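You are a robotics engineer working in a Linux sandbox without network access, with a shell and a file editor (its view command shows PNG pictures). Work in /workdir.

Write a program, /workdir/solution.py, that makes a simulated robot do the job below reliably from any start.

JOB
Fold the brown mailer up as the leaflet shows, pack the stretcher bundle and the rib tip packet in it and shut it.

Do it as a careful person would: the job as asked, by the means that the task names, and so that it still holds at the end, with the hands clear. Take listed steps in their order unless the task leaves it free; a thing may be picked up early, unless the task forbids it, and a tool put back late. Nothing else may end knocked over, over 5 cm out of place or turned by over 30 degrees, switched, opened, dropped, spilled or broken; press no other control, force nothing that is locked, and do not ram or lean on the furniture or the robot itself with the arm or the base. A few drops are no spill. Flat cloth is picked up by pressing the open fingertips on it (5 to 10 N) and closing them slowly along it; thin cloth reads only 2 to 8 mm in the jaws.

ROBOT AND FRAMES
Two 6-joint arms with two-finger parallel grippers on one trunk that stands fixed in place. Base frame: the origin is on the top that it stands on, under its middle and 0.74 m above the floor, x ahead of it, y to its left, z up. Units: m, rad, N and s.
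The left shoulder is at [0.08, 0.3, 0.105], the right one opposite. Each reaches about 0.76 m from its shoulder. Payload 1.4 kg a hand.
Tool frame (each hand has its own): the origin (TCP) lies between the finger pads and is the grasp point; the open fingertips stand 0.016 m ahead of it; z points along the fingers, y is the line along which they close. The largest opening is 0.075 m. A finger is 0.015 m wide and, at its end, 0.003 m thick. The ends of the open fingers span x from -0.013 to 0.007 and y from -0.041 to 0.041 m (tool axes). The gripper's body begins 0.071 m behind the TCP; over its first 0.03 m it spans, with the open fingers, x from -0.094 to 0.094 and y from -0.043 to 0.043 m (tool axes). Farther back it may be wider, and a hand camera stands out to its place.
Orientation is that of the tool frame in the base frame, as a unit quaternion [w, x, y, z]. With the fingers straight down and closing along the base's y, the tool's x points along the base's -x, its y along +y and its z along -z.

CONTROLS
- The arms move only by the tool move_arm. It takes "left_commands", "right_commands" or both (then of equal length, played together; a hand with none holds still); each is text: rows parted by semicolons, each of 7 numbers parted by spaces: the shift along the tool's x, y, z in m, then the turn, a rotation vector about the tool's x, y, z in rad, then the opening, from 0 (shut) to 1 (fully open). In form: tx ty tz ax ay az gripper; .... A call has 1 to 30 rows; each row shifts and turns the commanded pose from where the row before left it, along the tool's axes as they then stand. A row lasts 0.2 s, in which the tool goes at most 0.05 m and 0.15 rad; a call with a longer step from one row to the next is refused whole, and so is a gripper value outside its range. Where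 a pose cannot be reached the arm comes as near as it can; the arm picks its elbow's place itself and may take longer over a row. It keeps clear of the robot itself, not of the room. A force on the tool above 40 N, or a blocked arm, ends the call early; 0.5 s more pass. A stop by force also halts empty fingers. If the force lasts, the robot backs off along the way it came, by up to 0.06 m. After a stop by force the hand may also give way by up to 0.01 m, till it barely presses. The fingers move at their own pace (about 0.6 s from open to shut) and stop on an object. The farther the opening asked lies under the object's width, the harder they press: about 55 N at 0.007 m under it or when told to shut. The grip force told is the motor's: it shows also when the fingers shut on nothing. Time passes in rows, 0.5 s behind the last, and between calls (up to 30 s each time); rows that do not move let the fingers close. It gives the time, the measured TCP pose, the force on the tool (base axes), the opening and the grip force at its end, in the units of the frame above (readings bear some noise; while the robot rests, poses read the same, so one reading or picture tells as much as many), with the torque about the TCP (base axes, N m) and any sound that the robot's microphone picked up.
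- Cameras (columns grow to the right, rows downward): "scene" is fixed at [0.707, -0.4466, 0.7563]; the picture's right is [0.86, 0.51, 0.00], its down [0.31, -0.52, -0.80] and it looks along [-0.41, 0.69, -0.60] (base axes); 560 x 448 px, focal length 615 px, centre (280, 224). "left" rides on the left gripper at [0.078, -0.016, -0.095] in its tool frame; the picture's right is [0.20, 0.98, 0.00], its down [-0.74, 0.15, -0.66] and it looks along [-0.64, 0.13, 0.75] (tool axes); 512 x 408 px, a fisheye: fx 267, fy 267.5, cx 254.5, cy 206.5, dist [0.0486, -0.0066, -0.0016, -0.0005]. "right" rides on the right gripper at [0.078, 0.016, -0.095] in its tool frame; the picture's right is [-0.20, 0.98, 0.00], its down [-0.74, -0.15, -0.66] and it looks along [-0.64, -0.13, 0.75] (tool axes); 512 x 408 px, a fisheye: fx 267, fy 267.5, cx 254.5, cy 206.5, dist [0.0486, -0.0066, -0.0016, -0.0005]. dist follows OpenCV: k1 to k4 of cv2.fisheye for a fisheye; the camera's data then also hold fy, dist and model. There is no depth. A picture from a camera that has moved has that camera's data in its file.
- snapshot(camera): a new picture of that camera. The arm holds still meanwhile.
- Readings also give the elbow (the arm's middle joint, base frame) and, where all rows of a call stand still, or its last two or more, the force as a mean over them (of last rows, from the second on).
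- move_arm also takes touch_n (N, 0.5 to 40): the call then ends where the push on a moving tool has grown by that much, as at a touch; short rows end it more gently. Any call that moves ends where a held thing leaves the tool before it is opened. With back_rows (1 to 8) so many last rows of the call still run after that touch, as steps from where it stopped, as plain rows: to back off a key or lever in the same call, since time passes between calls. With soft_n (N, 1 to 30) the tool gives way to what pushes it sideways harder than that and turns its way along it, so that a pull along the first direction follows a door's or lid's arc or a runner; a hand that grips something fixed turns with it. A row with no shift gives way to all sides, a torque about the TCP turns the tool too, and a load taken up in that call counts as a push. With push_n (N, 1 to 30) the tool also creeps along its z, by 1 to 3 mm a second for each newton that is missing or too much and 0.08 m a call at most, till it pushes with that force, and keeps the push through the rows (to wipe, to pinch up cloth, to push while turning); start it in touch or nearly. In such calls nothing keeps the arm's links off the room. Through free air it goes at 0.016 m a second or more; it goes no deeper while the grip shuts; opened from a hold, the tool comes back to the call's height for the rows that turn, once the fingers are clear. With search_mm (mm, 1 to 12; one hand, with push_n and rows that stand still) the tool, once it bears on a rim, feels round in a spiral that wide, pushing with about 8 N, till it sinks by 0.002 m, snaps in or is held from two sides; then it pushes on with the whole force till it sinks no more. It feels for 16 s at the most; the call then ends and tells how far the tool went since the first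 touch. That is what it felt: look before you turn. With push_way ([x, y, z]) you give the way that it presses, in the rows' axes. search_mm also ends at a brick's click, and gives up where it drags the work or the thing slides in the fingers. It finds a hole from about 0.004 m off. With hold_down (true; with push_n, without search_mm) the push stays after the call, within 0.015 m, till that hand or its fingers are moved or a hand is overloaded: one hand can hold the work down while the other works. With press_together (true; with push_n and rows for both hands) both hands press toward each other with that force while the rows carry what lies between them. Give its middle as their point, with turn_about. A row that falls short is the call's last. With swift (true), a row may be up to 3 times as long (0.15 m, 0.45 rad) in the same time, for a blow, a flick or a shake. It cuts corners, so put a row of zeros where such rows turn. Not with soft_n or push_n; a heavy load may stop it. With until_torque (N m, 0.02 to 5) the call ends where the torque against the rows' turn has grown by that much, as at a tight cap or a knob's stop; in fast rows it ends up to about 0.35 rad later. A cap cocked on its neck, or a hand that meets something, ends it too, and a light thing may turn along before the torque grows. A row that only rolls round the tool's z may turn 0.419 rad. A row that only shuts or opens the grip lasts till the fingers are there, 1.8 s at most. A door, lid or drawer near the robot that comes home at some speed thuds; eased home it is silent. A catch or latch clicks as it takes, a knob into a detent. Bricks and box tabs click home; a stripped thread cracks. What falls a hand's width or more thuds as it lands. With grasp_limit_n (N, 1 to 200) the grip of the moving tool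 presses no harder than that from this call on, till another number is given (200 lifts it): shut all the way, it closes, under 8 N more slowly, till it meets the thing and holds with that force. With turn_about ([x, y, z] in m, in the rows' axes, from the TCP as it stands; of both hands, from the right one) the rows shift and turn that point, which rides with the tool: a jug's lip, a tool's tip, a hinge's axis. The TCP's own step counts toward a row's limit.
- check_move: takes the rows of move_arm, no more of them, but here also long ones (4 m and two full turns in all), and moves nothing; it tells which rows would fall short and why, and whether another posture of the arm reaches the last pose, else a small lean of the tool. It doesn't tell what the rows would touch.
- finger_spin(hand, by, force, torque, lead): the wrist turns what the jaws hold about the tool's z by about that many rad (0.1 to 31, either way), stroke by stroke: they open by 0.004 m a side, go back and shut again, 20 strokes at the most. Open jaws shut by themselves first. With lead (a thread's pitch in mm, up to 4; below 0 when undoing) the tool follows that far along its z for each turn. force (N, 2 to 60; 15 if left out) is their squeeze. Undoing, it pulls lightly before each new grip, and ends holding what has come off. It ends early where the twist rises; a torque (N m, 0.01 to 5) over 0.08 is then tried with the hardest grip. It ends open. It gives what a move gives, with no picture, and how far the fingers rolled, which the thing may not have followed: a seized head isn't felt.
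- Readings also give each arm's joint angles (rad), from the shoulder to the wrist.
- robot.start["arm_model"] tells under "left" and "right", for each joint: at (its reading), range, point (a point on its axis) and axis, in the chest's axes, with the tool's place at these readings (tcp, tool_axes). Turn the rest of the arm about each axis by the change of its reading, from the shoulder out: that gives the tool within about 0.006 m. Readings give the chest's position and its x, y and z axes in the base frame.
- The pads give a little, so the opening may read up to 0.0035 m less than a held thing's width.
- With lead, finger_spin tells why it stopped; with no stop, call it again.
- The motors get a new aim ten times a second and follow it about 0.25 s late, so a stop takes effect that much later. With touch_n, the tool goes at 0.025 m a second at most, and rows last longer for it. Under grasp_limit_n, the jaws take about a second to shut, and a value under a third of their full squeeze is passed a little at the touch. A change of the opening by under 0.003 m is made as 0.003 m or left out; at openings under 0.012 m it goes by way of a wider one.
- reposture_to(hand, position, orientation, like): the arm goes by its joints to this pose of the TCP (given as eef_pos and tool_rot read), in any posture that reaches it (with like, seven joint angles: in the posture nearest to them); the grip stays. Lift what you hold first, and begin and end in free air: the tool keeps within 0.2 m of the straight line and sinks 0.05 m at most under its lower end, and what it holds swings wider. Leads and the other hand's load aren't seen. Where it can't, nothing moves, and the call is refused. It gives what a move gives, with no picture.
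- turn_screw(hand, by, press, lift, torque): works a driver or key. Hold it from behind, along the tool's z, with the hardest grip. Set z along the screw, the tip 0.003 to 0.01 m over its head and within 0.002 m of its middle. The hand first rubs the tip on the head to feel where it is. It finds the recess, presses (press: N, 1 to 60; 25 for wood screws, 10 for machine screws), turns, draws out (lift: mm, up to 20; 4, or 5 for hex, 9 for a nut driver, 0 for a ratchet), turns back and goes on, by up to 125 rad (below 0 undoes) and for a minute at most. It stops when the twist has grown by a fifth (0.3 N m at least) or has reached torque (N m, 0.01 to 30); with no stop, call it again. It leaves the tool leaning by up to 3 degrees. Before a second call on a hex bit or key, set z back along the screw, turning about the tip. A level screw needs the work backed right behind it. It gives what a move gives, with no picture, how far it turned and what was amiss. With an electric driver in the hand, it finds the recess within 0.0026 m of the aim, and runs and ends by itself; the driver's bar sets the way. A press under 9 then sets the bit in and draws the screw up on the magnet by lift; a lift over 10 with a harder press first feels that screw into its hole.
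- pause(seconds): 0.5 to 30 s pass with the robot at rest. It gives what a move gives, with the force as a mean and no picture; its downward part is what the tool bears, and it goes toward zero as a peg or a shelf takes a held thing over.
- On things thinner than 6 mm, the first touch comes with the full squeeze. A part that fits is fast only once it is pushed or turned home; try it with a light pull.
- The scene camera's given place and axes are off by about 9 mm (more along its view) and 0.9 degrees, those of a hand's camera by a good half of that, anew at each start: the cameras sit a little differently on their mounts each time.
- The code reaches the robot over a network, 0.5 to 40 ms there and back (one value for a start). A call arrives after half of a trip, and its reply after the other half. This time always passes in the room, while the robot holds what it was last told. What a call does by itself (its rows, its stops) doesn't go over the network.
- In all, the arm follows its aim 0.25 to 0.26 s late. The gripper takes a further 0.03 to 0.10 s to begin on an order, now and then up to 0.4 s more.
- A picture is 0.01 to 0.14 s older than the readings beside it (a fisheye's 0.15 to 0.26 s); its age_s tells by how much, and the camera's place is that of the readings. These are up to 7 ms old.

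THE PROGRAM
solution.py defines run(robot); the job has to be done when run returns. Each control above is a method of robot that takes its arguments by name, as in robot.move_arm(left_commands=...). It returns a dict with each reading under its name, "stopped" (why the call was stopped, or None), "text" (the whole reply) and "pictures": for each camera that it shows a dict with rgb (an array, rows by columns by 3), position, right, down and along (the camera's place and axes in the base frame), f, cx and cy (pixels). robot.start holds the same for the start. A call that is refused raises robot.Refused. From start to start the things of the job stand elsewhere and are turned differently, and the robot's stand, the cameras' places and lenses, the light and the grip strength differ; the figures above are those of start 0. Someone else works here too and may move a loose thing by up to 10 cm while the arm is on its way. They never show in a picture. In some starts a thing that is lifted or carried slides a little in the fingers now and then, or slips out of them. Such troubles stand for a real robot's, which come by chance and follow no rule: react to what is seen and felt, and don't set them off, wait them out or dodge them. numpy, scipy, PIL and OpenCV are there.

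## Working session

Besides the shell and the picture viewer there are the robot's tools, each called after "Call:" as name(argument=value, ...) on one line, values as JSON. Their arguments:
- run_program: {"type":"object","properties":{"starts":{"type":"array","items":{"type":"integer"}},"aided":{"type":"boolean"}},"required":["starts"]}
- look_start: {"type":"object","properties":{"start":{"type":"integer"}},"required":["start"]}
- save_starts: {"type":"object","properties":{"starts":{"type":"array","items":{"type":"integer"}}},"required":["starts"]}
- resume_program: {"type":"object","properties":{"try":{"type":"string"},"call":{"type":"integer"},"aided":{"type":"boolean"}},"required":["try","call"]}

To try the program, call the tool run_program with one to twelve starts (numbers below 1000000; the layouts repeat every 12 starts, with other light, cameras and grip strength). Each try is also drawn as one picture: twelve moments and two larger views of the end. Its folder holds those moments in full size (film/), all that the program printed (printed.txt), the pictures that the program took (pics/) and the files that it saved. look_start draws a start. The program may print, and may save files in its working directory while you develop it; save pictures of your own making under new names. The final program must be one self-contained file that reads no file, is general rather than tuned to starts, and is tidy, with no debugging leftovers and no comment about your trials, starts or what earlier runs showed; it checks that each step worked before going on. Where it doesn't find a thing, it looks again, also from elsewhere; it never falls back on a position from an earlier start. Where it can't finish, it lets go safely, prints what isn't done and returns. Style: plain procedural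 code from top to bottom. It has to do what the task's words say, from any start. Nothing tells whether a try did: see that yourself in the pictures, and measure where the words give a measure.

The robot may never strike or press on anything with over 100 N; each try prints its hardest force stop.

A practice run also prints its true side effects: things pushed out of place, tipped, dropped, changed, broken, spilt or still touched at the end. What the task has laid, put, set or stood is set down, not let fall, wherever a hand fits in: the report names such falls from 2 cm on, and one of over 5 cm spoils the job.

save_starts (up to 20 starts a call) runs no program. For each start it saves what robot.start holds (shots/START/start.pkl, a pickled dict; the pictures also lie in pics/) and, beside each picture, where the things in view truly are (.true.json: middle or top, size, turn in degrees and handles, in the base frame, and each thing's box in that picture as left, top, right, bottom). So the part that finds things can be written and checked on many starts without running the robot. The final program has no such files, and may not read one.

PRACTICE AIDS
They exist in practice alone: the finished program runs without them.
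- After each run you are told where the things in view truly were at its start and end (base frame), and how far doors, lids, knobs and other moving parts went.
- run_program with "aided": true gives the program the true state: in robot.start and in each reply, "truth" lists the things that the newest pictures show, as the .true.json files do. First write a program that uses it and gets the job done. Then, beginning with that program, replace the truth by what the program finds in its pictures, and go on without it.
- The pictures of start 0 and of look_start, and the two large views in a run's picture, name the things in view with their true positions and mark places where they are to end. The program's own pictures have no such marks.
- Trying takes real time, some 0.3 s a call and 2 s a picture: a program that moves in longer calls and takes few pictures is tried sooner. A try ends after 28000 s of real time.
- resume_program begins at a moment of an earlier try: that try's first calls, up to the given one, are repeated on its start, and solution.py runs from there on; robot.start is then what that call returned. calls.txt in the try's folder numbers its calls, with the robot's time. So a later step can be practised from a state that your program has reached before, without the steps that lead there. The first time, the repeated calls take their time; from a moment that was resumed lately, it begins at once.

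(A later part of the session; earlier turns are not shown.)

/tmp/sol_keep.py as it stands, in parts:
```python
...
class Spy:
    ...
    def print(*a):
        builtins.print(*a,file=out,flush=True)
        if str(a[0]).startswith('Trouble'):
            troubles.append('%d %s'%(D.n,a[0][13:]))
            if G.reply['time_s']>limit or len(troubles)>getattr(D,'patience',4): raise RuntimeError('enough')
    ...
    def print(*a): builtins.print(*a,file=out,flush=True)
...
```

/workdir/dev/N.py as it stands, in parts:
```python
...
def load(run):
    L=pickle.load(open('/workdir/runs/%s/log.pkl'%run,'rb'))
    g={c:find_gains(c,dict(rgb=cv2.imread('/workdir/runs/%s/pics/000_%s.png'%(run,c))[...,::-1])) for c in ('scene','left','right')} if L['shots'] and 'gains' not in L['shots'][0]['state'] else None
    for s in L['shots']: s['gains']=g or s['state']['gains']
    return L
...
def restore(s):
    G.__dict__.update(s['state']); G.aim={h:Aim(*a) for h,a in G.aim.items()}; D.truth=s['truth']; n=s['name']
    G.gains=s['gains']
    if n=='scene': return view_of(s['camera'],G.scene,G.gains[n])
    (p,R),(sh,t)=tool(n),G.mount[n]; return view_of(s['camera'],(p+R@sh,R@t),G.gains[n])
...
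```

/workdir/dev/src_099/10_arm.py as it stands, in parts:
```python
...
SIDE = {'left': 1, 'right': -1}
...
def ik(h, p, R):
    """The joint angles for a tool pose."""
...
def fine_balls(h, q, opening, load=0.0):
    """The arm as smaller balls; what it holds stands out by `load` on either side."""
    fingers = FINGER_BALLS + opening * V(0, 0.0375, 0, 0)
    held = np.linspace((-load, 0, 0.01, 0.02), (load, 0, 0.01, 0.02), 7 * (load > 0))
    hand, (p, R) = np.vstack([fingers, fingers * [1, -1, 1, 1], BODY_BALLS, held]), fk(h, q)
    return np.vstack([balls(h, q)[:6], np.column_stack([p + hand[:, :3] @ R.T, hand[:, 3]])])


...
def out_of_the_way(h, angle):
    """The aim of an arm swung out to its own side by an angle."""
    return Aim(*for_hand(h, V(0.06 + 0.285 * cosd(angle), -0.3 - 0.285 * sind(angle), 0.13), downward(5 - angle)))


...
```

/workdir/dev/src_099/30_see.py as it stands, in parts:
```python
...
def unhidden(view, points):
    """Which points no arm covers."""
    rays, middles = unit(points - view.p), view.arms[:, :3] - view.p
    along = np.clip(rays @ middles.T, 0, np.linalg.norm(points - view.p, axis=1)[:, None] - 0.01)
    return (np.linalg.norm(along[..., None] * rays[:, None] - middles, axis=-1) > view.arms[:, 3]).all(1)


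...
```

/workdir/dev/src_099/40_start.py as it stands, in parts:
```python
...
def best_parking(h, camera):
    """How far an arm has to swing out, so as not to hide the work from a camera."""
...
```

View /workdir/pics/m.png

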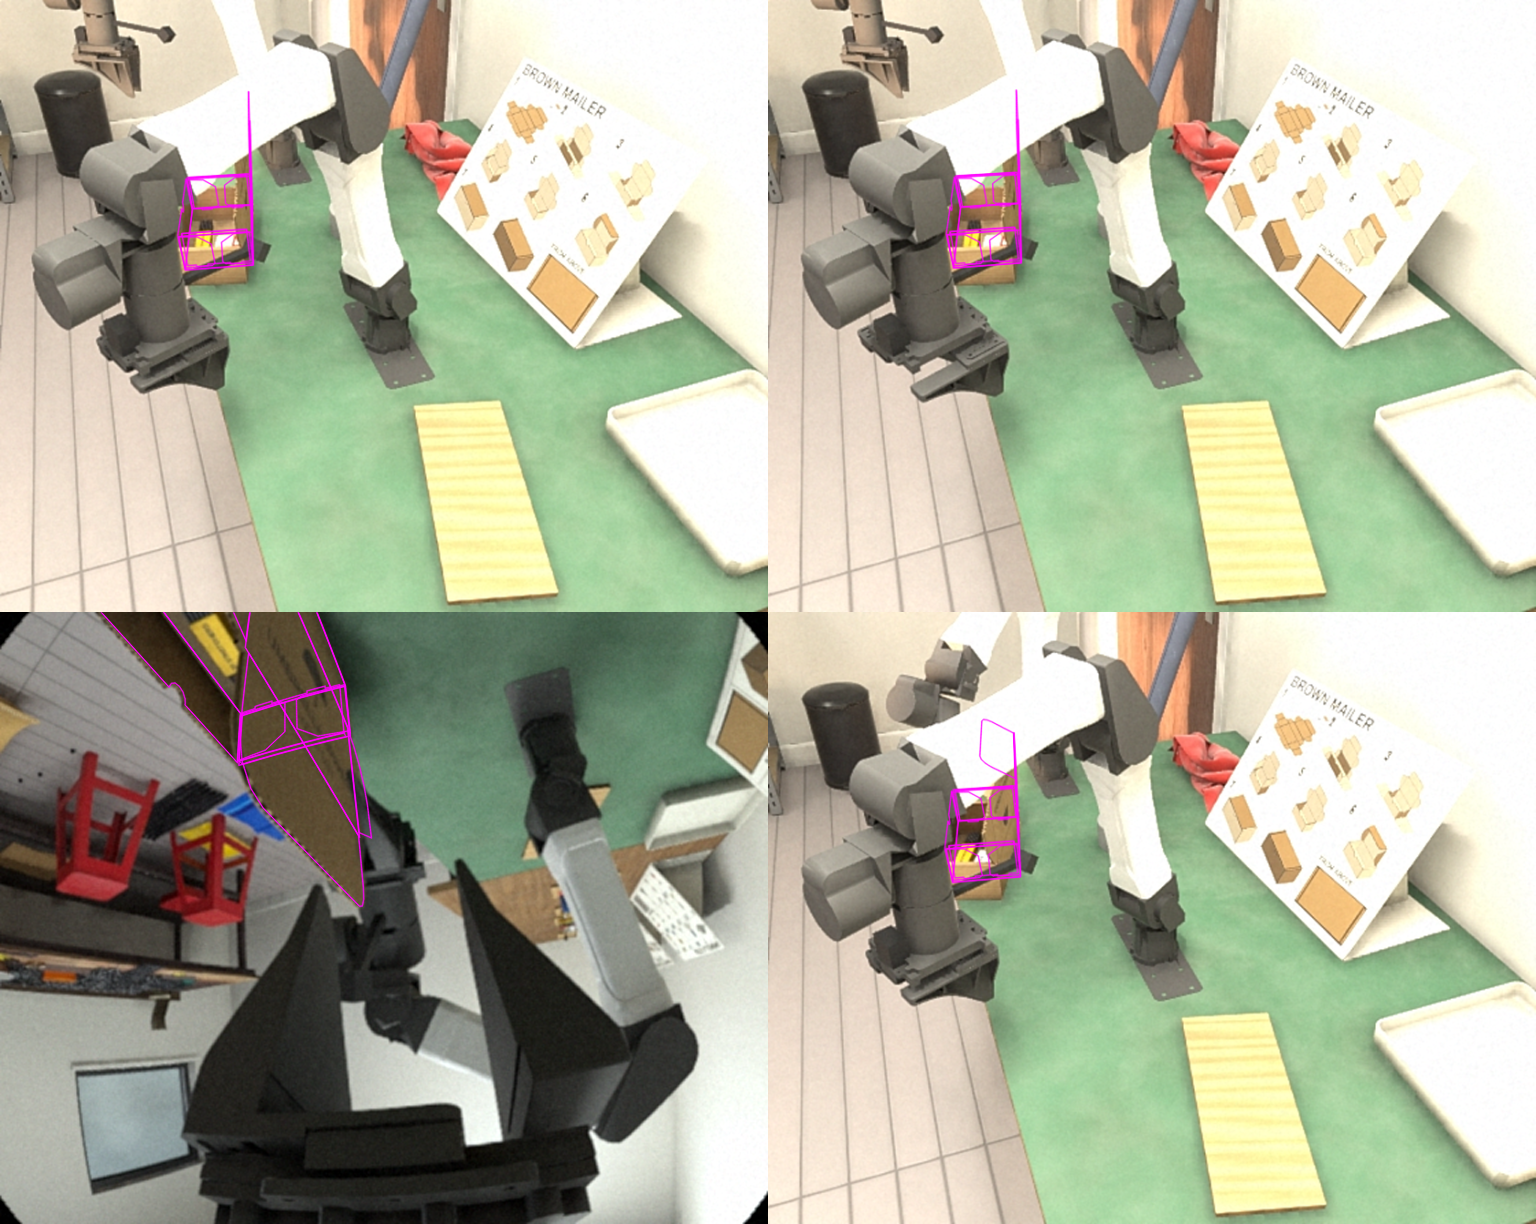

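```bash
cd /workdir && cat src/10_arm.py
```

```text
"""Fold the mailer, pack the two goods in it and shut it."""
import itertools
import re
from collections import namedtuple
from types import SimpleNamespace

import cv2
import numpy as np
from scipy.optimize import least_squares
from scipy.spatial.distance import cdist
from scipy.spatial.transform import Rotation

rad, deg = np.radians, np.degrees
SIDE = {'left': 1, 'right': -1}
OTHER = {'left': 'right', 'right': 'left'}
X, Y, Z = np.eye(3)
ZERO = np.zeros(3)
G = SimpleNamespace()       # what the program knows about the robot and the room


class Failed(Exception):
    """A step did not work."""


# ---------------------------------------------------------------- geometry

def V(*values):
    return np.array(values, float)


def unit(v):
    return v / (np.linalg.norm(v, axis=-1, keepdims=True) + 1e-12)


def sind(a):
    return np.sin(rad(a))


def cosd(a):
    return np.cos(rad(a))


def Rx(a):
    c, s = np.cos(a), np.sin(a)
    return np.array([[1, 0, 0], [0, c, -s], [0, s, c]])


def Ry(a):
    c, s = np.cos(a), np.sin(a)
    return np.array([[c, 0, s], [0, 1, 0], [-s, 0, c]])


def Rz(a):
    c, s = np.cos(a), np.sin(a)
    return np.array([[c, -s, 0], [s, c, 0], [0, 0, 1]])


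def heading_of(R):
    return deg(np.arctan2(R[1, 0], R[0, 0]))


def turn_of(R):
    return Rotation.from_matrix(R).as_rotvec()


def turned(v):
    return Rotation.from_rotvec(v).as_matrix()


def frame(z, y):
    """Tool axes with the fingers along z, closing as nearly along y as they can."""
    z = unit(z)
    y = unit(y - z * (y @ z))
    return np.column_stack([np.cross(y, z), y, z])


def downward(heading, lean=0, toward=None):
    """Fingers down, the camera's side facing away from `heading`; the tips lean `toward` a heading (degrees)."""
    toward = heading if toward is None else toward
    return turned(rad(lean) * V(sind(toward), -cosd(toward), 0)) @ Rz(rad(heading)) @ Ry(np.pi)


# ---------------------------------------------------------------- the arms

JOINT_LOW = V(-2.583, -1.536, 0.48, -1.536, 0.035, -2.059)
JOINT_HIGH = V(3.019, 2.059, 3.054, 1.536, 3.107, 2.059)
STIFFNESS = V(80, 80, 80, 10, 11, 10)       # N m / rad
UPPER_ARM, FOREARM, WRIST, HAND = 0.264, V(-0.06, 0, 0.245), 0.074, V(0.044, 0, 0.1663)
TIP = V(0.002, 0, 0.015)                    # the shut fingers' end, in the tool frame


def foot(h):
    return V(0.06, 0.3 * SIDE[h], 0.105)


def links(h, q):
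    """Each joint's point and axis, and the tool's pose."""
    s = SIDE[h]
    R1 = Rz(-s * q[0])
    R2 = R1 @ Ry(q[1])
    R3 = R2 @ Ry(q[2])
    R4 = R3 @ Ry(q[3])
    R5 = R4 @ Rx(-s * (q[4] - np.pi / 2))
    R6 = R5 @ Rz(-s * q[5])
    p2 = foot(h) + 0.02 * R1[:, 0]
    p3 = p2 + UPPER_ARM * R2[:, 2]
    p4 = p3 + R3 @ FOREARM
    p5 = p4 + WRIST * R4[:, 2]
    axes = [-s * Z, R2[:, 1], R2[:, 1], R2[:, 1], -s * R4[:, 0], -s * R6[:, 2]]
    return np.array([foot(h), p2, p3, p4, p5, p5]), np.array(axes), p5 + R6 @ HAND, R6


def fk(h, q):
    return links(h, q)[2:]


def ik(h, p, R):
    """The joint angles for a tool pose."""
    s = SIDE[h]
    d = p - R @ HAND - foot(h)
    yaw = np.arctan2(d[1], d[0])
    M = Rz(-yaw) @ R
    pitch = np.arctan2(M[0, 2], M[2, 2]) % (2 * np.pi)
    M = Ry(-pitch) @ M
    side = np.arctan2(-M[1, 2], M[2, 2])
    M = Rx(-side) @ M
    r, z = np.hypot(d[0], d[1]) - 0.02 - WRIST * np.sin(pitch), d[2] - WRIST * np.cos(pitch)
    fore = np.linalg.norm(FOREARM)
    stretch = (r * r + z * z - UPPER_ARM ** 2 - fore ** 2) / (2 * UPPER_ARM * fore)
    bend = np.arccos(np.clip(stretch, -1, 1))
    q2 = np.arctan2(r, z) - np.arctan2(fore * np.sin(bend), UPPER_ARM + fore * np.cos(bend))
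    q3 = bend + np.arctan2(-FOREARM[0], FOREARM[2])
    return V(-s * yaw, q2, q3, pitch - q2 - q3, np.pi / 2 - s * side, -s * np.arctan2(M[1, 0], M[0, 0]))


def balls(h, q):
    """The arm as a set of balls: middle and radius."""
    points, axes, p, R = links(h, q)
    elbow, wrist = points[2], points[3]
    found = [[*(elbow + (wrist - elbow) * t), 0.05] for t in (0, 0.25, 0.5, 0.75)]
    found += [[*wrist, 0.042], [*(points[4] + 0.068 * SIDE[h] * axes[4]), 0.043]]
    for x, z, radius in ((-44, -170, 40), (-44, -125, 36), (-70, -85, 46), (-20, -85, 46), (84, -105, 22),
                         (35, -110, 15), (-25, -45, 32), (-3, -5, 18)):
        found.append([*(p + R @ V(x, 0, z) / 1000), radius / 1000])
    return np.array(found)


def margins(h, q):
    """How much room an arm has, in m: to its joints' limits, the trunk and both arms' feet."""
    body = balls(h, q)[4:]
    posts = np.array([(0, 0, 0.045), (*foot(h)[:2], 0.095), (*foot(OTHER[h])[:2], 0.05)])
    gaps = np.linalg.norm(body[:, None, :2] - posts[:, :2], axis=-1) - body[:, 3:] - posts[:, 2]
    gaps[0, 1] = 1          # the wrist can't get at its own foot
    return np.r_[(q - JOINT_LOW) / 4, (JOINT_HIGH - q) / 4, gaps.min(0)]


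def room(h, aim):
    return margins(h, orders(h, aim)).min()


def gap(a, b):
    """The least distance between two sets of balls."""
    return (cdist(a[:, :3], b[:, :3]) - a[:, 3:] - b[:, 3]).min()


def apart(left, right):
    """The gap between the two arms at their aims."""
    return gap(*(balls(h, ik(h, aim.p, aim.R)) for h, aim in zip(SIDE, (left, right))))


def read_pose(h):
    w, x, y, z = G.reply[h + '_tool_rot']
    return np.array(G.reply[h + '_eef_pos']), Rotation.from_quat([x, y, z, w]).as_matrix()


def read_joints(h):
    return ik(h, *read_pose(h))


def tool(h):
    """Where the tool truly is: the joints' readings are off by G.offset."""
    return fk(h, read_joints(h) + G.offset[h])


def width(h):
    return G.reply[h + '_width']


# A true tool pose, the opening (None: as it is), and the force and torque that the tool is to exert there.
Aim = namedtuple('Aim', 'p R grip force torque', defaults=(None, ZERO, ZERO))


def orders(h, aim):
    """The joint readings to ask for, such that the soft arm stands at the aim under its load."""
    q = ik(h, aim.p, aim.R)
    points, axes, _, _ = links(h, q)
    load = (axes * (np.cross(aim.p - points, aim.force) + aim.torque)).sum(1)
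    return q + load / STIFFNESS - G.offset[h]


def command_for(h, aim):
    """The pose to ask for, given way a little where the arm has no room for the aim."""
    q = orders(h, aim)
    p, R = fk(h, q)

    def errors(q):
        point, axes = fk(h, q)
        return np.r_[point - p, 0.1 * turn_of(axes @ R.T), 10 * np.minimum(0, margins(h, q) - 0.008)]

    return (p, R) if margins(h, q).min() > 0.008 else fk(h, least_squares(errors, q, max_nfev=30).x)


def set_offset(h, offset):
    """Take other joint offsets for an arm that stands in free air."""
    G.offset[h] = offset
    G.aim[h] = Aim(*fk(h, ik(h, *G.command[h]) + offset))


def between(a, b, t):
    def mix(u, v):
        return u + (v - u) * t
    return Aim(mix(a.p, b.p), a.R @ turned(t * turn_of(a.R.T @ b.R)), b.grip,
               mix(a.force, b.force), mix(a.torque, b.torque))


def rows_needed(a, b, step):
    """How many rows take pose a to pose b, at `step` m or 3 * `step` rad a row."""
    far = max(np.linalg.norm(b[0] - a[0]), np.linalg.norm(turn_of(a[1].T @ b[1])) / 3)
    return max(1, int(np.ceil(far / step)))


def row_text(start, end, grip):
    (p, R), (q, Q) = start, end
    return ' '.join('%.6f' % v for v in (*R.T @ (q - p), *turn_of(R.T @ Q), grip))


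def play(tracks, **options):
    """Send each hand's list of aims as rows."""
    plan = []
    now = dict(G.command)
    for number, aims in enumerate(zip(*tracks.values())):
        poses = {h: command_for(h, aim) for h, aim in zip(tracks, aims)}
        n = max(rows_needed(now[h], poses[h], 0.047) for h in tracks)
        plan += [(number, {h: between(Aim(*now[h]), Aim(*poses[h], aim.grip), (i + 1) / n) for h, aim in zip(tracks, aims)})
                 for i in range(n)]
        now.update(poses)
    while plan:
        part, plan, rows = plan[:30], plan[30:], {h: [] for h in tracks}
        for _, row in part:
            for h, aim in row.items():
                G.grip[h] = G.grip[h] if aim.grip is None else aim.grip
                rows[h].append(row_text(G.command[h], aim[:2], G.grip[h]))
                G.command[h] = aim[:2]
        G.reply = G.robot.move_arm(**{h + '_commands': ';'.join(rows[h]) for h in rows}, **options)
        G.heard += str(G.reply.get('heard', ''))
        stop = G.reply['stopped'] or ''
        trouble = stop or next((str(v) for k, v in G.reply.items() if 'reach' in k), None)
        if trouble:
            found, short = re.search(r'row (\d+)', trouble), re.search(r'short by ([\d.]+) m and ([\d.]+) rad', trouble)
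            number, row = part[min(int(found[1]), len(part)) - 1 if found else -1]
            # A stop takes the arms' pressure off: their commands are then their readings.
            slack = [h for h in SIDE if h in tracks or stop and np.linalg.norm(G.reply[h + '_contact_force']) < 2]
            G.command.update({h: read_pose(h) for h in slack})
            if short and float(short[1]) < 0.001:
                G.command.update({h: (row[h].p, G.command[h][1]) for h in tracks})
            push = max(np.linalg.norm(aims[number].force) for aims in tracks.values())
            if short and float(short[1]) < 0.025 and float(short[2]) < 0.2 or stop and push > (3 if 'blocked' in stop else 15):
                number += 1         # near enough, or pressing as it should
            elif 'left the tool' not in stop:
                G.aim.update({h: Aim(*tool(h)) for h in slack})
                raise Failed('a move ended early: %s' % trouble)
            count = min(len(aims[number:]) for aims in tracks.values())
            play({h: tracks[h][number:] if h in tracks else [G.aim[h]] * max(1, count)
                  for h in slack if count or h not in tracks}, **options)
            break
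    for h in tracks:
        G.aim[h] = tracks[h][-1]._replace(grip=None)


def move(step=0.04, options={}, **ways):
    """Take one hand or both along straight lines through their aims (equally many for both)."""
    tracks = {h: [] for h in ways}
    last = dict(G.aim)
    for aims in zip(*ways.values()):
        n = max(rows_needed(last[h], aim, step) for h, aim in zip(ways, aims))
        for h, aim in zip(ways, aims):
            tracks[h] += [between(last[h], aim, (i + 1) / n) for i in range(n)]
            last[h] = aim
    play(tracks, **options)


def go(h, *aims, step=0.04, **options):
    move(step, options, **{h: aims})


def follow(h, aims, enough=None, limit=7.0):
    """Go through aims on the mailer, pushing harder where this soft arm, or the one that holds it, gives way.

    Ends as soon as the tool's pose is `enough`, and tells whether it came so far."""
    held, extra = tool(OTHER[h])[0], ZERO
    for aim in aims:
        go(h, aim._replace(force=aim.force + extra), step=0.01)
        st('follow %s' % extra.round(1), h)
        p, R = tool(h)
        p = p - (tool(OTHER[h])[0] - held)
        if enough and enough(p, R):
            return True
        points, axes, _, _ = links(h, ik(h, aim.p, aim.R))
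        levers = np.cross(axes, aim.p - points)
        extra = extra + 0.8 * np.linalg.solve(levers.T / STIFFNESS @ levers, aim.p - p)
        extra *= limit / max(limit, np.linalg.norm(extra))
    return False


FINGER_BALLS = np.array([(1, 1, 11, 6), (-3, 2, 0, 10), (-10, 4, -17, 16), (-8, 9, -40, 16), (-36, 9, -42, 18),
                         (-8, 11, -62, 16), (-42, 11, -62, 16), (-76, 11, -60, 19)]) / 1000
BODY_BALLS = np.array([(x, y, -86, 23) for x in (-76, -43, -10) for y in (-24, 24)] + [(84, 16, -105, 21), (84, -16, -105, 21),
                      (55, 0, -108, 16), (25, 0, -112, 14), (-44, 0, -125, 34), (-44, 0, -165, 36)]) / 1000


def fine_balls(h, q, opening, load=0.0):
    """The arm as smaller balls; what it holds stands out by `load` on either side."""
    fingers = FINGER_BALLS + opening * V(0, 0.0375, 0, 0)
    held = np.linspace((-load, 0, 0.01, 0.02), (load, 0, 0.01, 0.02), 7 * (load > 0))
    hand, (p, R) = np.vstack([fingers, fingers * [1, -1, 1, 1], BODY_BALLS, held]), fk(h, q)
    return np.vstack([balls(h, q)[:6], np.column_stack([p + hand[:, :3] @ R.T, hand[:, 3]])])


def clearance(h, q, opening, obstacles, load=0.0):
    """How far an arm is from the table and from some balls."""
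    arm = fine_balls(h, q, opening, load)
    return min(gap(arm, obstacles), (arm[:, 2] - arm[:, 3] + (arm[:, 0] - arm[:, 3] > G.edge)).min())


def route(h, aim, load):
    """Joint angles on a way to an aim that stays clear of the mailer, the goods and the other arm.

    A load is carried above the table."""
    start, end, other = (ik(g, a.p, a.R) for g, a in ((h, G.aim[h]), (h, aim), (OTHER[h], G.aim[OTHER[h]])))
    obstacles = np.vstack([things_in_the_way(), balls(OTHER[h], other)])
    opening = G.grip[h] if aim.grip is None else aim.grip

    def free(q):
        p, R = fk(h, q)
        return V(clearance(h, q, opening, obstacles, load), room(h, Aim(p, R)), G.edge - p[0] if load else 1)

    def through(corners):
        corners = [start, *corners, end]
        return [q for a, b in zip(corners, corners[1:]) for q in np.linspace(a, b, 2 + int(np.abs(b - a).max() / 0.05))[1:]]

    def search(random):
        """Two corners are drawn by chance, at first ever farther from the straight way and then around the best ones."""
        best = -9, None
        for number, spread in enumerate((*np.linspace(0, 0.5, 300), *np.linspace(0.15, 0.02, 400))):
            noise = spread * (random.normal(size=6) + random.normal(size=(2, 6)) / 2) * V(0.5, 0.7, 0.7, 1, 0.6, 0.6)
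            shares = np.sort(random.uniform(0.1, 0.9, (2, 1)), 0)
            corners = noise + (start + (end - start) * shares if number < 300 else best[1])
            way, worst = through(corners), 9
            for k in random.permutation(len(way)):
                needed = np.minimum(*(spare + 0.05 * np.abs(way[k] - q).max() for spare, q in zip(ends, (start, end))))
                worst = min(worst, (free(way[k]) - np.minimum(needed, 0.025)).min())
                if worst < best[0]:
                    break
            best = max(best, (worst, corners), key=lambda found: found[0])
            if best[0] > -0.003:
                break
        return best

    ends, best = (free(start), free(end)), (-9, None)
    for seed in range(5):
        if best[0] < -0.011:
            best = max(best, search(np.random.default_rng(seed)), key=lambda found: found[0])
    if best[0] < -0.011: print('   tight route', h, round(1000 * best[0]), (1000 * np.array(ends)).round().tolist())  # dbg
    if load and best[0] < -0.022:
        raise Failed('the %s hand finds no free way for its load' % h)
    return through(best[1])[::-2][::-1]


def swing(h, aim, load=0.0):
    """Go through free air by the joints, which avoids their limits on the way."""
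    set_offset(h, G.calibrated[h])
    play({h: [Aim(*fk(h, q), aim.grip) for q in route(h, aim, load)]})


def set_grip(h, opening, **options):
    play({h: [G.aim[h]._replace(grip=opening)]}, **options)


def shifted(aim, by):
    return aim._replace(p=aim.p + by)


def backed(aim, distance):
    """The aim drawn back along its fingers."""
    return shifted(aim, -distance * aim.R[:, 2])


def anchor(h, aim):
    """Go to an aim in free air in a way that also tells exactly what the arm's command is."""
    p, R = command_for(h, aim)
    x, y, z, w = Rotation.from_matrix(R).as_quat().tolist()
    G.reply = G.robot.reposture_to(hand=h, position=p.tolist(), orientation=[w, x, y, z])
    G.command[h], G.aim[h] = (p, R), aim._replace(grip=None)


def for_hand(h, p, R):
    """Poses are written for the right hand; the left one takes their mirror image."""
    M = np.diag([1.0, -SIDE[h], 1.0])
    return M @ p, M @ R @ M


def out_of_the_way(h, angle):
    """The aim of an arm swung out to its own side by an angle."""
    return Aim(*for_hand(h, V(0.06 + 0.285 * cosd(angle), -0.3 - 0.285 * sind(angle), 0.13), downward(5 - angle)))


def parked(h):
    return out_of_the_way(h, G.parking[h])


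def park(h):
    swing(h, parked(h))
    if np.linalg.norm(G.command[h][0] - read_pose(h)[0]) > 0.007:
        anchor(h, parked(h))
```

```bash
cd /workdir && cat src/40_start.py; sed -n 1,200p src/50_walls.py
```

```text
# ---------------------------------------------------------------- getting ready

def gap_between(a, b):
    """How far apart two poses of the mailer are: m and degrees."""
    return np.linalg.norm(a[0] - b[0]), deg(np.linalg.norm(turn_of(a[1].T @ b[1])))


def best_parking(h, camera):
    """How far an arm has to swing out, so as not to hide the work from a camera."""
    points = np.stack(np.meshgrid(np.linspace(0.1, 0.4, 10), np.linspace(-0.3, 0.3, 20), (0, 0.1)), -1).reshape(-1, 3)

    def shown(angle):
        arm = fine_balls(h, ik(h, *out_of_the_way(h, angle)[:2]), 1.0)
        return unhidden(SimpleNamespace(p=np.array(camera['position']), arms=arm), points).mean() - angle / 4000

    return max(range(50, 101, 10), key=shown)


def wake(robot):
    G.robot, G.reply, G.heard = robot, robot.start, ''
    G.scene, G.edge, G.box, G.folds, G.goods = None, 0.5, None, dict.fromkeys(PANELS, 0), {}
    G.holder, G.carried, G.board, G.wood = None, None, np.zeros((1, 4)), np.zeros((1, 1), np.float32)
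    G.offset, G.calibrated = ({h: np.zeros(6) for h in SIDE} for _ in range(2))
    G.grip = {h: 1.0 for h in SIDE}
    G.command = {h: read_pose(h) for h in SIDE}
    G.aim = {h: Aim(*read_pose(h)) for h in SIDE}
    G.gains = {name: find_gains(name, camera) for name, camera in robot.start['pictures'].items()}
    G.mount = {h: find_mount(h, robot.start['pictures'][h]) for h in SIDE}
    G.parking = {h: best_parking(h, robot.start['pictures']['scene']) for h in SIDE}
    for h in SIDE:
        anchor(h, parked(h))


def in_sight(h, aim, points):
    """Which points a hand's camera would show from an aim, clear of its own gripper."""
    shift, turn = G.mount[h]
    view = SimpleNamespace(camera=G.robot.start['pictures'][h], p=aim.p + aim.R @ shift, R=aim.R @ turn)
    u, v = project(view, points).T
    return (np.abs(u - 256) < 235) & (v > 15) & (v < 300) & ((v < 200) | (np.abs(u - 256) < 70) | (np.abs(u - 256) > 160))


def survey_aims(h, box, count=6):
    """Poses from which a hand's camera sees much of the blank's outline, in postures as unlike as can be."""
    points, out, _ = rim_in_room(panel_poses(box, {}), slice(None))
    beside = points + 0.005 * out
    outline = points[(first_hit(panel_poses(box, {}), box[0] + Z, unit(beside - box[0] - Z))[0] < 0)
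                     & (beside[:, 0] < G.edge - 0.02)]
    random, found = np.random.default_rng(0), []
    for _ in range(2500):
        p = V(random.uniform(0.19, 0.38), box[0][1] + random.uniform(-0.2, 0.2), random.uniform(0.08, 0.14))
        aim = Aim(p, downward(random.uniform(0, 360), random.uniform(0, 35), random.uniform(0, 360)))
        q = ik(h, aim.p, aim.R)
        joints, axes, _, _ = links(h, q)
        if joints[4, 0] > 0.17 and abs(q[0]) < 1.15 and room(h, aim) > 0.035:
            effect = np.hstack([np.cross(axes, p - joints) / 0.0015, axes / 0.007])
            found.append((in_sight(h, aim, outline).sum(), aim, effect @ effect.T))
    found = sorted(found, key=lambda f: -f[0])[:max(count, len(found) // 4)]
    known, aims = np.eye(6), []
    while found and len(aims) < count:
        _, aim, gain = found.pop(int(np.argmax([np.linalg.slogdet(known + f[2])[1] - sum(
            1 / (0.1 + np.linalg.norm(turn_of(f[1].R.T @ a.R))) for a in aims) for f in found])))
        known = known + gain
        aims.append(aim)
    return aims


def sighting(h, found):
    """A hand's joint readings, the mailer's pose in its tool frame, and the weights for that pose's errors."""
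    (p, R), (c, B) = tool(h), found.box
    lever = np.eye(6)
    lever[:3, 3:] = np.cross(np.eye(3), c - p).T
    spread = 16 * found.spread[:6, :6] + lever @ np.diag([0.0015] * 3 + [0.008] * 3) ** 2 @ lever.T
    return h, read_joints(h), R.T @ (c - p), R.T @ B, np.linalg.inv(np.linalg.cholesky(spread))


def survey(box):
    """Look at the blank with both hands."""
    sightings = []
    for h in SIDE:
        for aim in survey_aims(h, box):
            swing(h, aim)
            G.reply = G.robot.pause(seconds=0.5)
            view = look(h)
            guess = search_blank(view, heading_of(box[1]) + np.arange(-9, 10, 3), box[0])[0]
            found = fit_mailer(view, guess, {}, ANYWHERE, spans=(30, 24, 16, 10, 6, 4, 3, 3))
            if found.support > max(60, 0.7 * found.traced):
                sightings.append(sighting(h, found))
        park(h)
    return sightings


def agree(sightings, box, doubt=0.02):
    """The blank's pose and the joints' offsets with which all sightings agree best."""
    def unpacked(x):
        return (box[0] + V(x[0], x[1], 0), Rz(x[2]) @ box[1]), {'left': x[3:9], 'right': x[9:15]}

    def errors(x):
        (c, B), offset = unpacked(x)
        found = [x[:3] / doubt, x[3:] / 0.03]
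        for h, q, point, axes, weights in sightings:
            p, R = fk(h, q + offset[h])
            found.append(softened(weights @ np.r_[p + R @ point - c, turn_of(R @ axes @ B.T)], 3))
        return np.concatenate(found)

    return unpacked(least_squares(errors, np.zeros(15), x_scale=0.01).x)


def find_blank():
    """A picture of the scene camera and the blank's pose in it. Where it does not show, the arms make way."""
    for angle in (None, 100, 30):
        for h in SIDE if angle else ():
            G.parking[h] = angle
            park(h)
        view = look('scene')
        box, quality = search_blank(view)
        found = fit_mailer(view, box, {}, ANYWHERE, spans=(8, 6, 4, 3, 2))
        if quality > 0.35 and found.support > 60:
            return view, found.box
    raise Failed('the flat mailer is not in view')


def calibrate():
    """Find the joints' offsets, the blank's pose and the scene camera's."""
    for _ in range(4):
        view, before = find_blank()
        G.edge = find_table_edge(view, 0)
        sightings = survey(levelled(before))
        view, after = find_blank()
        shift, turn = gap_between(before, after)
        if shift < 0.004 and turn < 1 and all(sum(s[0] == h for s in sightings) >= 3 for h in SIDE):
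            break
    else:
        raise Failed('the hands could not see the blank lying still')
    G.box, G.calibrated = agree(sightings, levelled(before))
    for h in SIDE:
        set_offset(h, G.calibrated[h])
    turn = G.box[1] @ after[1].T
    G.scene = view.p, view.R = G.box[0] + turn @ (view.p - after[0]), turn @ view.R
    G.edge, G.wood = find_table_edge(view, G.box[0][1] / 2), find_wood(view)
    G.first = 'right' if G.box[0][1] > 0 else 'left'


# ---------------------------------------------------------------- the front and back walls

def spring(angle):
    """The moment (N m) that bends a long crease to this angle for the first time."""
    return 0.004 * angle + 0.04 * (angle > 0)


def blend(a, b, t):
    """A pose of the mailer on the way from one to another."""
    return between(Aim(*a), Aim(*b), float(np.clip(t, 0, 1)))[:2]


def points_of(box, outline):
    return box[0] + outline @ box[1].T


def free_space(points):
    """How much more room than they need points of the mailer have beside the board and, if high up, the robot."""
    posts = cdist(points[:, :2], [(0, 0), foot('left')[:2], foot('right')[:2]])
    posts[:, 1:] -= np.interp(points[:, 2:], (0.05, 0.08), (0.009, 0.028))      # the shoulders stand out
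    return min(np.interp(cdist(points, G.board[:, :3]).min(), (0, 0.012, 0.02), (-0.03, -0.002, 0)),
               np.min(posts[points[:, 2] > 0.03], initial=1) - 0.056)


def find_place(box, work, sweep=None, ahead=(-2, 0, 1), turns=range(-4, 5), avoid=None):
    """The pose nearest to `box` that has room for the mailer, or the points it will `sweep`, and for some aims on it.

    The mailer also keeps away from the balls in `avoid`."""
    (c, B), outline = G.box, outline_of(G.folds)[::3]

    def worth(change):
        p, R = box[0] + change * [1, 1, 0], Rz(change[2] / 0.12) @ box[1]
        points = sweep((p, R)) if sweep else points_of((p, R), outline)
        gaps = [free_space(points), 0 if avoid is None else gap(np.insert(points, 3, 0.025, 1), avoid)]
        for h, aim in work:
            aim = Aim(p + R @ B.T @ (aim.p - c), R @ B.T @ aim.R, None, R @ B.T @ aim.force, R @ B.T @ aim.torque)
            gaps += [room(h, aim) - 0.012, gap(fine_balls(h, ik(h, aim.p, aim.R), 0.3), G.board) - 0.006]
        return 10 * min(0, *gaps) - np.linalg.norm(change), (p, R)

    best = worth(ZERO)
    for change in sorted(itertools.product(ahead, range(-10, 11), turns), key=np.linalg.norm):
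        if -np.linalg.norm(change) / 100 > best[0]:
            best = max(best, worth(V(*change) / 100), key=lambda found: found[0])
    print('   place', (1000 * (best[1][0] - box[0])).round(), round(heading_of(best[1][1]) - heading_of(box[1])), round(1000 * best[0]))  # dbg
    return best[1]


PRESS_POINTS = np.array([(x, s * y, 3) for s in (-1, 1) for x, y in
                         ((0, 200), (0, 133), (0, 75), (-35, 85), (85, 75), (-85, 75), (-85, 30), (82, 120), (-82, 120),
                          (-170, 65), (-178, 113))]) / 1000


def pressing(point, R, box):
    return Aim(box[0] + box[1] @ point - R @ TIP, R, 0.0)


def drag_holds(target):
    """For each hand a place to press on the blank and a turn of the tool that leave room all the way to a target."""
    boxes = [blend(G.box, target, t) for t in (0, 0.5, 1)]
    turns = [downward(heading, lean, toward) for heading in range(0, 360, 45)
             for lean, toward in ((0, 0), (20, 0), (20, 70), (20, -70), (15, 140), (15, -140))]
    holds = {h: [] for h in SIDE}
    for point in PRESS_POINTS:
        if max((c + B @ point)[0] for c, B in boxes) < G.edge - 0.025:
            for h in SIDE:
                found = []
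                for R in turns:
                    aims = [pressing(point, R, box) for box in boxes]
                    spare = room(h, shifted(aims[0], 0.04 * Z))
                    if spare > 0.03:
                        found.append((min(spare, *(room(h, aim) for aim in aims + [shifted(aims[2], 0.04 * Z)])), point, R, aims))
                holds[h] += [f for f in sorted(found, key=lambda f: -f[0])[:6] if f[0] > 0.03]
    best = (0, None)
    for left in holds['left']:
        for right in holds['right']:
            span = np.linalg.norm(left[1] - right[1])
            worth = min(left[0], right[0], 0.07) + min(span, 0.3) / 5
            if span > 0.18 and worth > best[0] and all(apart(a, b) > 0.035 for a, b in zip(left[3], right[3])):
                best = worth, {'left': left[1:3], 'right': right[1:3]}
    return best[1]


def drag(holds, target, push=7.0):
    """Press on the flat blank with both hands and slide it to a target, unless it has been moved meanwhile."""
    def press(box, rub, felt):
        """Each hand's hold is set right, along the axes `felt`, by where its fingers have come to rest."""
        aims = {h: pressing(*holds[h], box) for h in SIDE}
        move(0.012, **{h: [aims[h]._replace(force=rub[h] - push * Z)] for h in SIDE})
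        lags = {h: aims[h].p - tool(h)[0] for h in SIDE}
        holds.update({h: (point - box[1].T @ lags[h] * felt, R) for h, (point, R) in holds.items()})
        st('press', *SIDE)
        return lags

    for h in SIDE:
        swing(h, shifted(pressing(*holds[h], G.box), 0.04 * Z))
    before = G.box
    if observe() and gap_between(before, G.box)[0] > 0.015:
        return
    G.box = before
    move(0.01, **{h: [shifted(pressing(*holds[h], G.box), -0.003 * Z)] for h in SIDE})
    for _ in range(4):
        if all(lag[2] < 0.0015 for lag in press(G.box, dict.fromkeys(SIDE, ZERO), X + Y + Z).values()):
            break
    rub = {h: 0.6 * push * unit(pressing(*holds[h], target).p - tool(h)[0]) for h in SIDE}
    for t in (0.3, 0.6, 0.85, 1, 1):
        for h, lag in press(blend(G.box, target, t), rub, Z).items():
            rub[h] = np.clip(rub[h] + 150 * lag * [1, 1, 0], -10, 10)
    aims = {h: pressing(*holds[h], target) for h in SIDE}
    move(0.01, **{h: [aims[h]._replace(force=-push * Z / 2), shifted(aims[h], 0.04 * Z)] for h in SIDE})
    G.box = target


def drag_toward(goal):
    """Slide the blank as far toward a goal as the hands' reach and the board allow."""
    outline = outline_of(G.folds)[::3]
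    needed = free_space(points_of(G.box, outline)) - 0.002
    for shift, turn in ((1, 1), (1, 0.6), (0.6, 0.6), (0.6, 0.3), (0.3, 0.3), (0.6, 0), (0.3, 0), (0, 0.3)):
        target = blend(G.box, goal, shift)[0], blend(G.box, goal, turn)[1]
        if all(free_space(points_of(blend(G.box, target, t), outline)) > needed for t in np.linspace(0.1, 1, 10)):
            holds = drag_holds(target)
            if holds:
                return drag(holds, target)
    raise Failed('the hands find no way to slide the blank')


def edge_place():
    """Where the front wall can be pinched, with room for the blank to turn there."""
    def sweep(box):
        return np.vstack([points_of((box[0], Rz(-SIDE[G.first] * rad(turn)) @ box[1]), outline) for turn in range(0, 31, 5)])

    outline = outline_of(G.folds)[::3]
    return find_place(placed(G.first, G.edge - 0.04, 0.14, np.interp(G.edge, (0.3, 0.43), (-43, -52))), [], sweep, [0], [0])


def drag_to_edge():
    """Slide the blank until a corner of its front wall stands out over the table's edge."""
    goal = edge_place()
    for tries in range(8):
        shift, turn = gap_between(G.box, goal)
        print('drag', round(shift, 3), round(turn, 1))  # dbg
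        if shift < 0.012 and turn < 3.5 + tries / 3:
            return
        drag_toward(goal)
        for h in SIDE:
            park(h)
        find_mailer()
    raise Failed('the blank could not be brought to the edge of the table')


def on_front(h, angle, y, lean, grip=None, depth=44, press=0.0, moment=0.0, box=None):
    """The aim that pinches the front wall, standing at `angle`, `depth` mm from its crease."""
    up, inward = V(cosd(angle), 0, sind(angle)), V(-sind(angle), 0, cosd(angle))
    R = frame(sind(lean) * Y - cosd(lean) * up, inward)
    torque = np.cross(-depth / 1000 * up, -press * Z) - moment * Y
    return on_box(h, V(54, y, 1.5) + depth * up, R, grip, -press * Z, torque, box=box)


def check_pinch(h):
    p, R = tool(h)
    shift, turn = gap_between((p, R), G.aim[h])
    if not 0.001 < width(h) < 0.007:
        raise Failed('the %s hand has no hold of the card' % h)
    if shift > 0.035 or turn > 12:
        raise Failed('the %s hand is held back' % h)


def take(h, pinch, *names, distance=0.07, rise=0.0, tilted=False):
    """Look from close by, then pinch the card; `pinch` gives the aim for what is known of the mailer."""
    swing(h, shifted(backed(pinch(), distance), rise * Z))
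    sight(h, *names, tilted=tilted)
    go(h, *[backed(pinch(), distance)] * (3 if rise else 1), pinch(), step=0.018)
    st('before pinch', h)
    set_grip(h, 0)
    check_pinch(h)


def leave(h, distance=0.06):
    """Stop pressing, let go, draw back and park."""
    slack = G.aim[h]._replace(force=ZERO, torque=ZERO)
    opening = np.clip(G.grip[h] or width(h) / 0.075 + 0.3, 0.45, 1)
    go(h, slack, slack, slack._replace(grip=opening), grasp_limit_n=200)
    go(h, slack, backed(slack, distance), step=0.025)
    park(h)
    if G.holder == h:
        G.holder = None


def fold_front():
    """Fold the front wall far over and hold it there for a while, so that it then stands upright."""
    h = G.first
    if G.folds['front'] < 60:
        drag_to_edge()

    def pinch():
        aim = on_front(h, G.folds['front'], 60, 38, 0.45)
        return aim._replace(R=aim.R @ Rz(rad(-4) * SIDE[h]))

    take(h, pinch, distance=0.066, rise=0.1)
    home = find_place(placed(h, min(0.28, G.edge - 0.04), 0.14, 0), [(h, on_front(h, a, 60, 38)) for a in (90, 145)])
    start = G.folds['front']
```

```bash
cd /workdir/dev && cat N.py | head -80; cat > c40.py <<'E'
from N import *
import N
pts=np.stack(np.meshgrid(np.linspace(0.17,0.33,9),np.linspace(-0.12,0.12,13),(0,0.06,0.12,0.17)),-1).reshape(-1,3)
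for r in range(216,228):
    L=load('100_start%d'%r); s=[s for s in L['shots'] if s['name']=='scene'][0]; restore(s)
    p=np.array(s['camera']['position'])
    print(r,r%12,p.round(2), {h:best_parking(h,s['camera']) for h in SIDE})
    for h in SIDE:
        v=[unhidden(SimpleNamespace(p=p,arms=fine_balls(h,ik(h,*out_of_the_way(h,a)[:2]),1.0)),pts).mean() for a in range(30,141,10)]
        if min(v)<0.97: print('   ',h,np.round(v,2))
E
python3 c40.py
```

```text
import glob,json,pickle
for _f in sorted(glob.glob('/workdir/src/[1-8]*.py'))+['/workdir/dev/dbg.py']: exec(compile(open(_f).read(),_f,'exec'))
def load(run):
    L=pickle.load(open('/workdir/runs/%s/log.pkl'%run,'rb'))
    g={c:find_gains(c,dict(rgb=cv2.imread('/workdir/runs/%s/pics/000_%s.png'%(run,c))[...,::-1])) for c in ('scene','left','right')} if L['shots'] and 'gains' not in L['shots'][0]['state'] else None
    for s in L['shots']: s['gains']=g or s['state']['gains']
    return L
G.goods={}; G.wood=np.zeros((1,1),np.float32)
def restore(s):
    G.__dict__.update(s['state']); G.aim={h:Aim(*a) for h,a in G.aim.items()}; D.truth=s['truth']; n=s['name']
    G.gains=s['gains']
    if n=='scene': return view_of(s['camera'],G.scene,G.gains[n])
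    (p,R),(sh,t)=tool(n),G.mount[n]; return view_of(s['camera'],(p+R@sh,R@t),G.gains[n])
def overlay(view,box,folds,scale=1,col=(255,0,255),im=None):
    if im is None: im=cv2.resize(view.camera['rgb'],None,fx=scale,fy=scale,interpolation=cv2.INTER_CUBIC)
    for k,(p,R) in panel_poses(box,folds).items():
        o=PANELS[k].outline; pts=np.vstack([np.linspace(a,b,12) for a,b in zip(o,np.roll(o,-1,0))])
        uv=(project(view,np.column_stack([pts,np.full(len(pts),CARD/2)])@R.T+p)+0.5)*scale-0.5
        for a,b in zip(uv[:-1],uv[1:]):
            if max(np.abs(a).max(),np.abs(b).max())<700*scale: cv2.line(im,tuple((a*16).astype(int)),tuple((b*16).astype(int)),col,1,cv2.LINE_AA,4)
    return im
def sheet(ims,cols,path='/workdir/pics/m.png',size=None):
    H,W=size or ims[0].shape[:2]; ims=[cv2.resize(i,(W,H),interpolation=cv2.INTER_AREA) for i in ims]
    ims=ims+[ims[0]*0+255]*(-len(ims)%cols); cv2.imwrite(path,np.vstack([np.hstack(ims[i:i+cols]) for i in range(0,len(ims),cols)])[...,::-1])
216 0 [ 0.77 -0.44  0.71] {'left': 50, 'right': 50}
217 1 [0.6  0.34 0.81] {'left': 50, 'right': 50}
218 2 [ 0.58 -0.45  0.79] {'left': 50, 'right': 50}
219 3 [ 0.65 -0.42  1.25] {'left': 50, 'right': 50}
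220 4 [ 0.56 -0.69  1.08] {'left': 50, 'right': 50}
221 5 [0.35 1.06 0.67] {'left': 80, 'right': 50}
    left [0.24 0.15 0.54 0.98 1.   1.   1.   1.   1.   1.   1.   1.  ]
222 6 [0.39 0.97 0.69] {'left': 70, 'right': 50}
    left [0.18 0.45 0.89 1.   1.   1.   1.   1.   1.   1.   1.   1.  ]
223 7 [ 0.79 -0.66  1.55] {'left': 50, 'right': 50}
224 8 [ 0.46 -0.51  0.8 ] {'left': 50, 'right': 50}
225 9 [ 0.72 -0.5   1.22] {'left': 50, 'right': 50}
226 10 [0.57 0.76 1.07] {'left': 50, 'right': 50}
227 11 [ 0.31 -0.49  0.85] {'left': 50, 'right': 60}
```

```bash
cd /workdir/dev && head -40 ../runs/100_start221/log.txt | cut -c1-200; cat > c41.py <<'E'
from N import *
import N,sys,glob
for d in sorted(glob.glob('/workdir/runs/09[0-9]_start*')+glob.glob('/workdir/runs/1*_start*')):
    fs=sorted(glob.glob(d+'/s*.pkl'))
    if fs:
        st0=pickle.load(open(fs[0],'rb')); print(d.split('/')[-1],int(d.split('start')[-1])%12,st0.get('parking'))
E
python3 c41.py
```

```text
   est err mm [-9.1  2.5  0. ] deg [0. 0. 0.]
edge 0.29 right {'left': 30, 'right': 30} [[-0.1, 0.2, 1.1, 1.1, 0.7, -2.8], [0.0, 1.0, 0.8, 1.1, -1.5, -1.6]]
66 == start done t=128 box 157,120,0 th -3 |
   place [0. 0. 0.] 0 0
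drag 0.095 40.0
   69 S 274/284 m0.22 moved 1 err [1 0 0] 0.2 
71 press box 157,120,0 th -3 | | l tip [-81  30   5] err [3 0 2] 1deg w0.0 | r tip [   4 -201    3] err [ 4 -1  0] 1deg w0.0
72 press box 175,127,0 th -7 | | l tip [-54  47   4] err [-4  0  0] 1deg w0.0 | r tip [   9 -191    3] err [3 1 0] 2deg w0.0
73 press box 199,135,0 th -12 | | l tip [-17  64   3] err [ 0  1 -1] 0deg w0.0 | r tip [  14 -179    3] err [5 2 0] 2deg w0.0
74 press box 217,141,0 th -17 | | l tip [14 78  3] err [2 0 0] 0deg w0.0 | r tip [  15 -168    3] err [3 1 0] 1deg w0.0
75 press box 227,145,0 th -19 | | l tip [30 85  3] err [ 0  0 -1] 1deg w0.0 | r tip [  15 -161    3] err [1 0 0] 1deg w0.0
76 press box 228,145,0 th -19 | | l tip [31 85  2] err [1 0 0] 1deg w0.0 | r tip [  15 -161    3] err [2 0 0] 1deg w0.0
   80 S 221/248 m0.20 moved 25 err [-2  0  0] 0.1 
drag 0.025 24.1
   83 S 224/257 m0.22 moved 1 err [-1  1  0] 0.1 
85 press box 228,145,0 th -19 | | l tip [-84 -30   3] err [1 0 0] 1deg w0.0 | r tip [  85 -122    0] err [ 3 -2 -3] 1deg w0.0
86 press box 228,145,0 th -19 | | l tip [-83 -30   3] err [0 0 0] 1deg w0.0 | r tip [  86 -122    0] err [0 0 0] 1deg w0.0
87 press box 232,145,0 th -23 | | l tip [-78 -19   3] err [1 0 0] 1deg w0.0 | r tip [  75 -130    1] err [-1  1  1] 0deg w0.0
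88 press box 237,145,0 th -27 | | l tip [-72  -6   2] err [ 1  1 -1] 1deg w0.0 | r tip [  69 -136    1] err [2 2 0] 1deg w0.0
89 press box 240,146,0 th -30 | | l tip [-67   3   2] err [0 0 0] 1deg w0.0 | r tip [  60 -141    2] err [2 1 0] 1deg w0.0
90 press box 241,145,0 th -33 | | l tip [-64   9   1] err [0 0 0] 0deg w0.0 | r tip [  50 -148    2] err [-2 -4  1] 1deg w0.0
91 press box 241,145,0 th -33 | | l tip [-64   9   1] err [0 0 0] 0deg w0.0 | r tip [  49 -150    2] err [-4 -6  0] 2deg w0.0
   96 S 204/233 m0.18 moved 12 err [-1  1  0] 0.2 
drag 0.012 10.2
   99 S 199/231 m0.17 moved 1 err [-1  2  0] 0.3 
101 press box 241,145,0 th -33 | | l tip [-81  76   1] err [ 3  1 -2] 1deg w0.0 | r tip [  85 -121    1] err [ 3 -1 -2] 1deg w0.0
102 press box 241,145,0 th -33 | | l tip [-81  76   1] err [0 0 0] 1deg w0.0 | r tip [  86 -121    1] err [0 0 0] 1deg w0.0
103 press box 244,144,0 th -36 | | l tip [-72  81   1] err [1 0 0] 1deg w0.0 | r tip [  79 -127    2] err [-3 -2  1] 1deg w0.0
104 press box 248,142,0 th -38 | | l tip [-63  86   0] err [2 1 0] 1deg w0.0 | r tip [  78 -130    1] err [-1 -1  0] 1deg w0.0
105 press box 250,141,0 th -40 | | l tip [-57  88   0] err [1 0 0] 1deg w0.0 | r tip [  77 -131    1] err [1 1 0] 0deg w0.0
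106 press box 252,141,0 th -41 | | l tip [-52  90   0] err [1 0 0] 1deg w0.0 | r tip [  76 -133    2] err [1 1 0] 0deg w0.0
107 press box 252,141,0 th -41 | | l tip [-52  90   0] err [1 0 0] 0deg w0.0 | r tip [  76 -133    2] err [1 0 0] 1deg w0.0
   111 S 192/219 m0.15 moved 1 err [-2  1  0] 0.7 
drag 0.001 2.7
   113 R 94/121 m0.01 moved 4 err [-6  4  0] 0.3  dq [-0.2  0.1 -0.  -0.1  0.  -1.5]
114 before pinch box 252,140,0 th -41 | | r tip [88 66  6] err [ 3 -2  5] 1deg w34.0
   place [0. 0. 0.] 0 0
117 fold box 264,137,4 th -2 pitch -4 roll -0 |fw=143 bw=4 Lfe=-11 Rfe=-11 | r tip [-6 70 26] err [11  1  8] 3deg w2.4
118 held box 264,137,0 th -2 |fw=148 Lfe=-28 Rfe=-28 | r tip [36 61 18] err [ 8 -7  0] 2deg w2.4
   123 S 162/189 m0.16 moved 7 err [-2  1  0] 0.8 
091_start100 4 {'left': 50, 'right': 50}
091_start101 5 {'left': 50, 'right': 50}
091_start105 9 {'left': 50, 'right': 50}
091_start106 10 {'left': 50, 'right': 50}
091_start118 10 {'left': 50, 'right': 50}
091_start61 1 {'left': 50, 'right': 50}
091_start65 5 {'left': 70, 'right': 50}
091_start70 10 {'left': 50, 'right': 50}
091_start82 10 {'left': 50, 'right': 60}
091_start85 1 {'left': 50, 'right': 50}
091_start97 1 {'left': 50, 'right': 50}
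095_start120 0 {'left': 50, 'right': 50}
095_start121 1 {'left': 50, 'right': 50}
095_start122 2 {'left': 50, 'right': 50}
095_start126 6 {'left': 70, 'right': 50}
095_start127 7 {'left': 70, 'right': 50}
095_start130 10 {'left': 50, 'right': 50}
095_start131 11 {'left': 50, 'right': 50}
095_start133 1 {'left': 50, 'right': 50}
095_start142 10 {'left': 50, 'right': 50}
095_start65 5 {'left': 70, 'right': 50}
095_start70 10 {'left': 50, 'right': 50}
095_start97 1 {'left': 50, 'right': 50}
100_start216 0 {'left': 50, 'right': 50}
100_start217 1 {'left': 50, 'right': 50}
100_start218 2 {'left': 50, 'right': 50}
100_start219 3 {'left': 50, 'right': 50}
100_start220 4 {'left': 50, 'right': 50}
100_start221 5 {'left': 30, 'right': 30}
100_start222 6 {'left': 70, 'right': 50}
100_start223 7 {'left': 50, 'right': 50}
100_start224 8 {'left': 50, 'right': 50}
100_start225 9 {'left': 50, 'right': 50}
100_start226 10 {'left': 50, 'right': 50}
100_start227 11 {'left': 50, 'right': 60}
```

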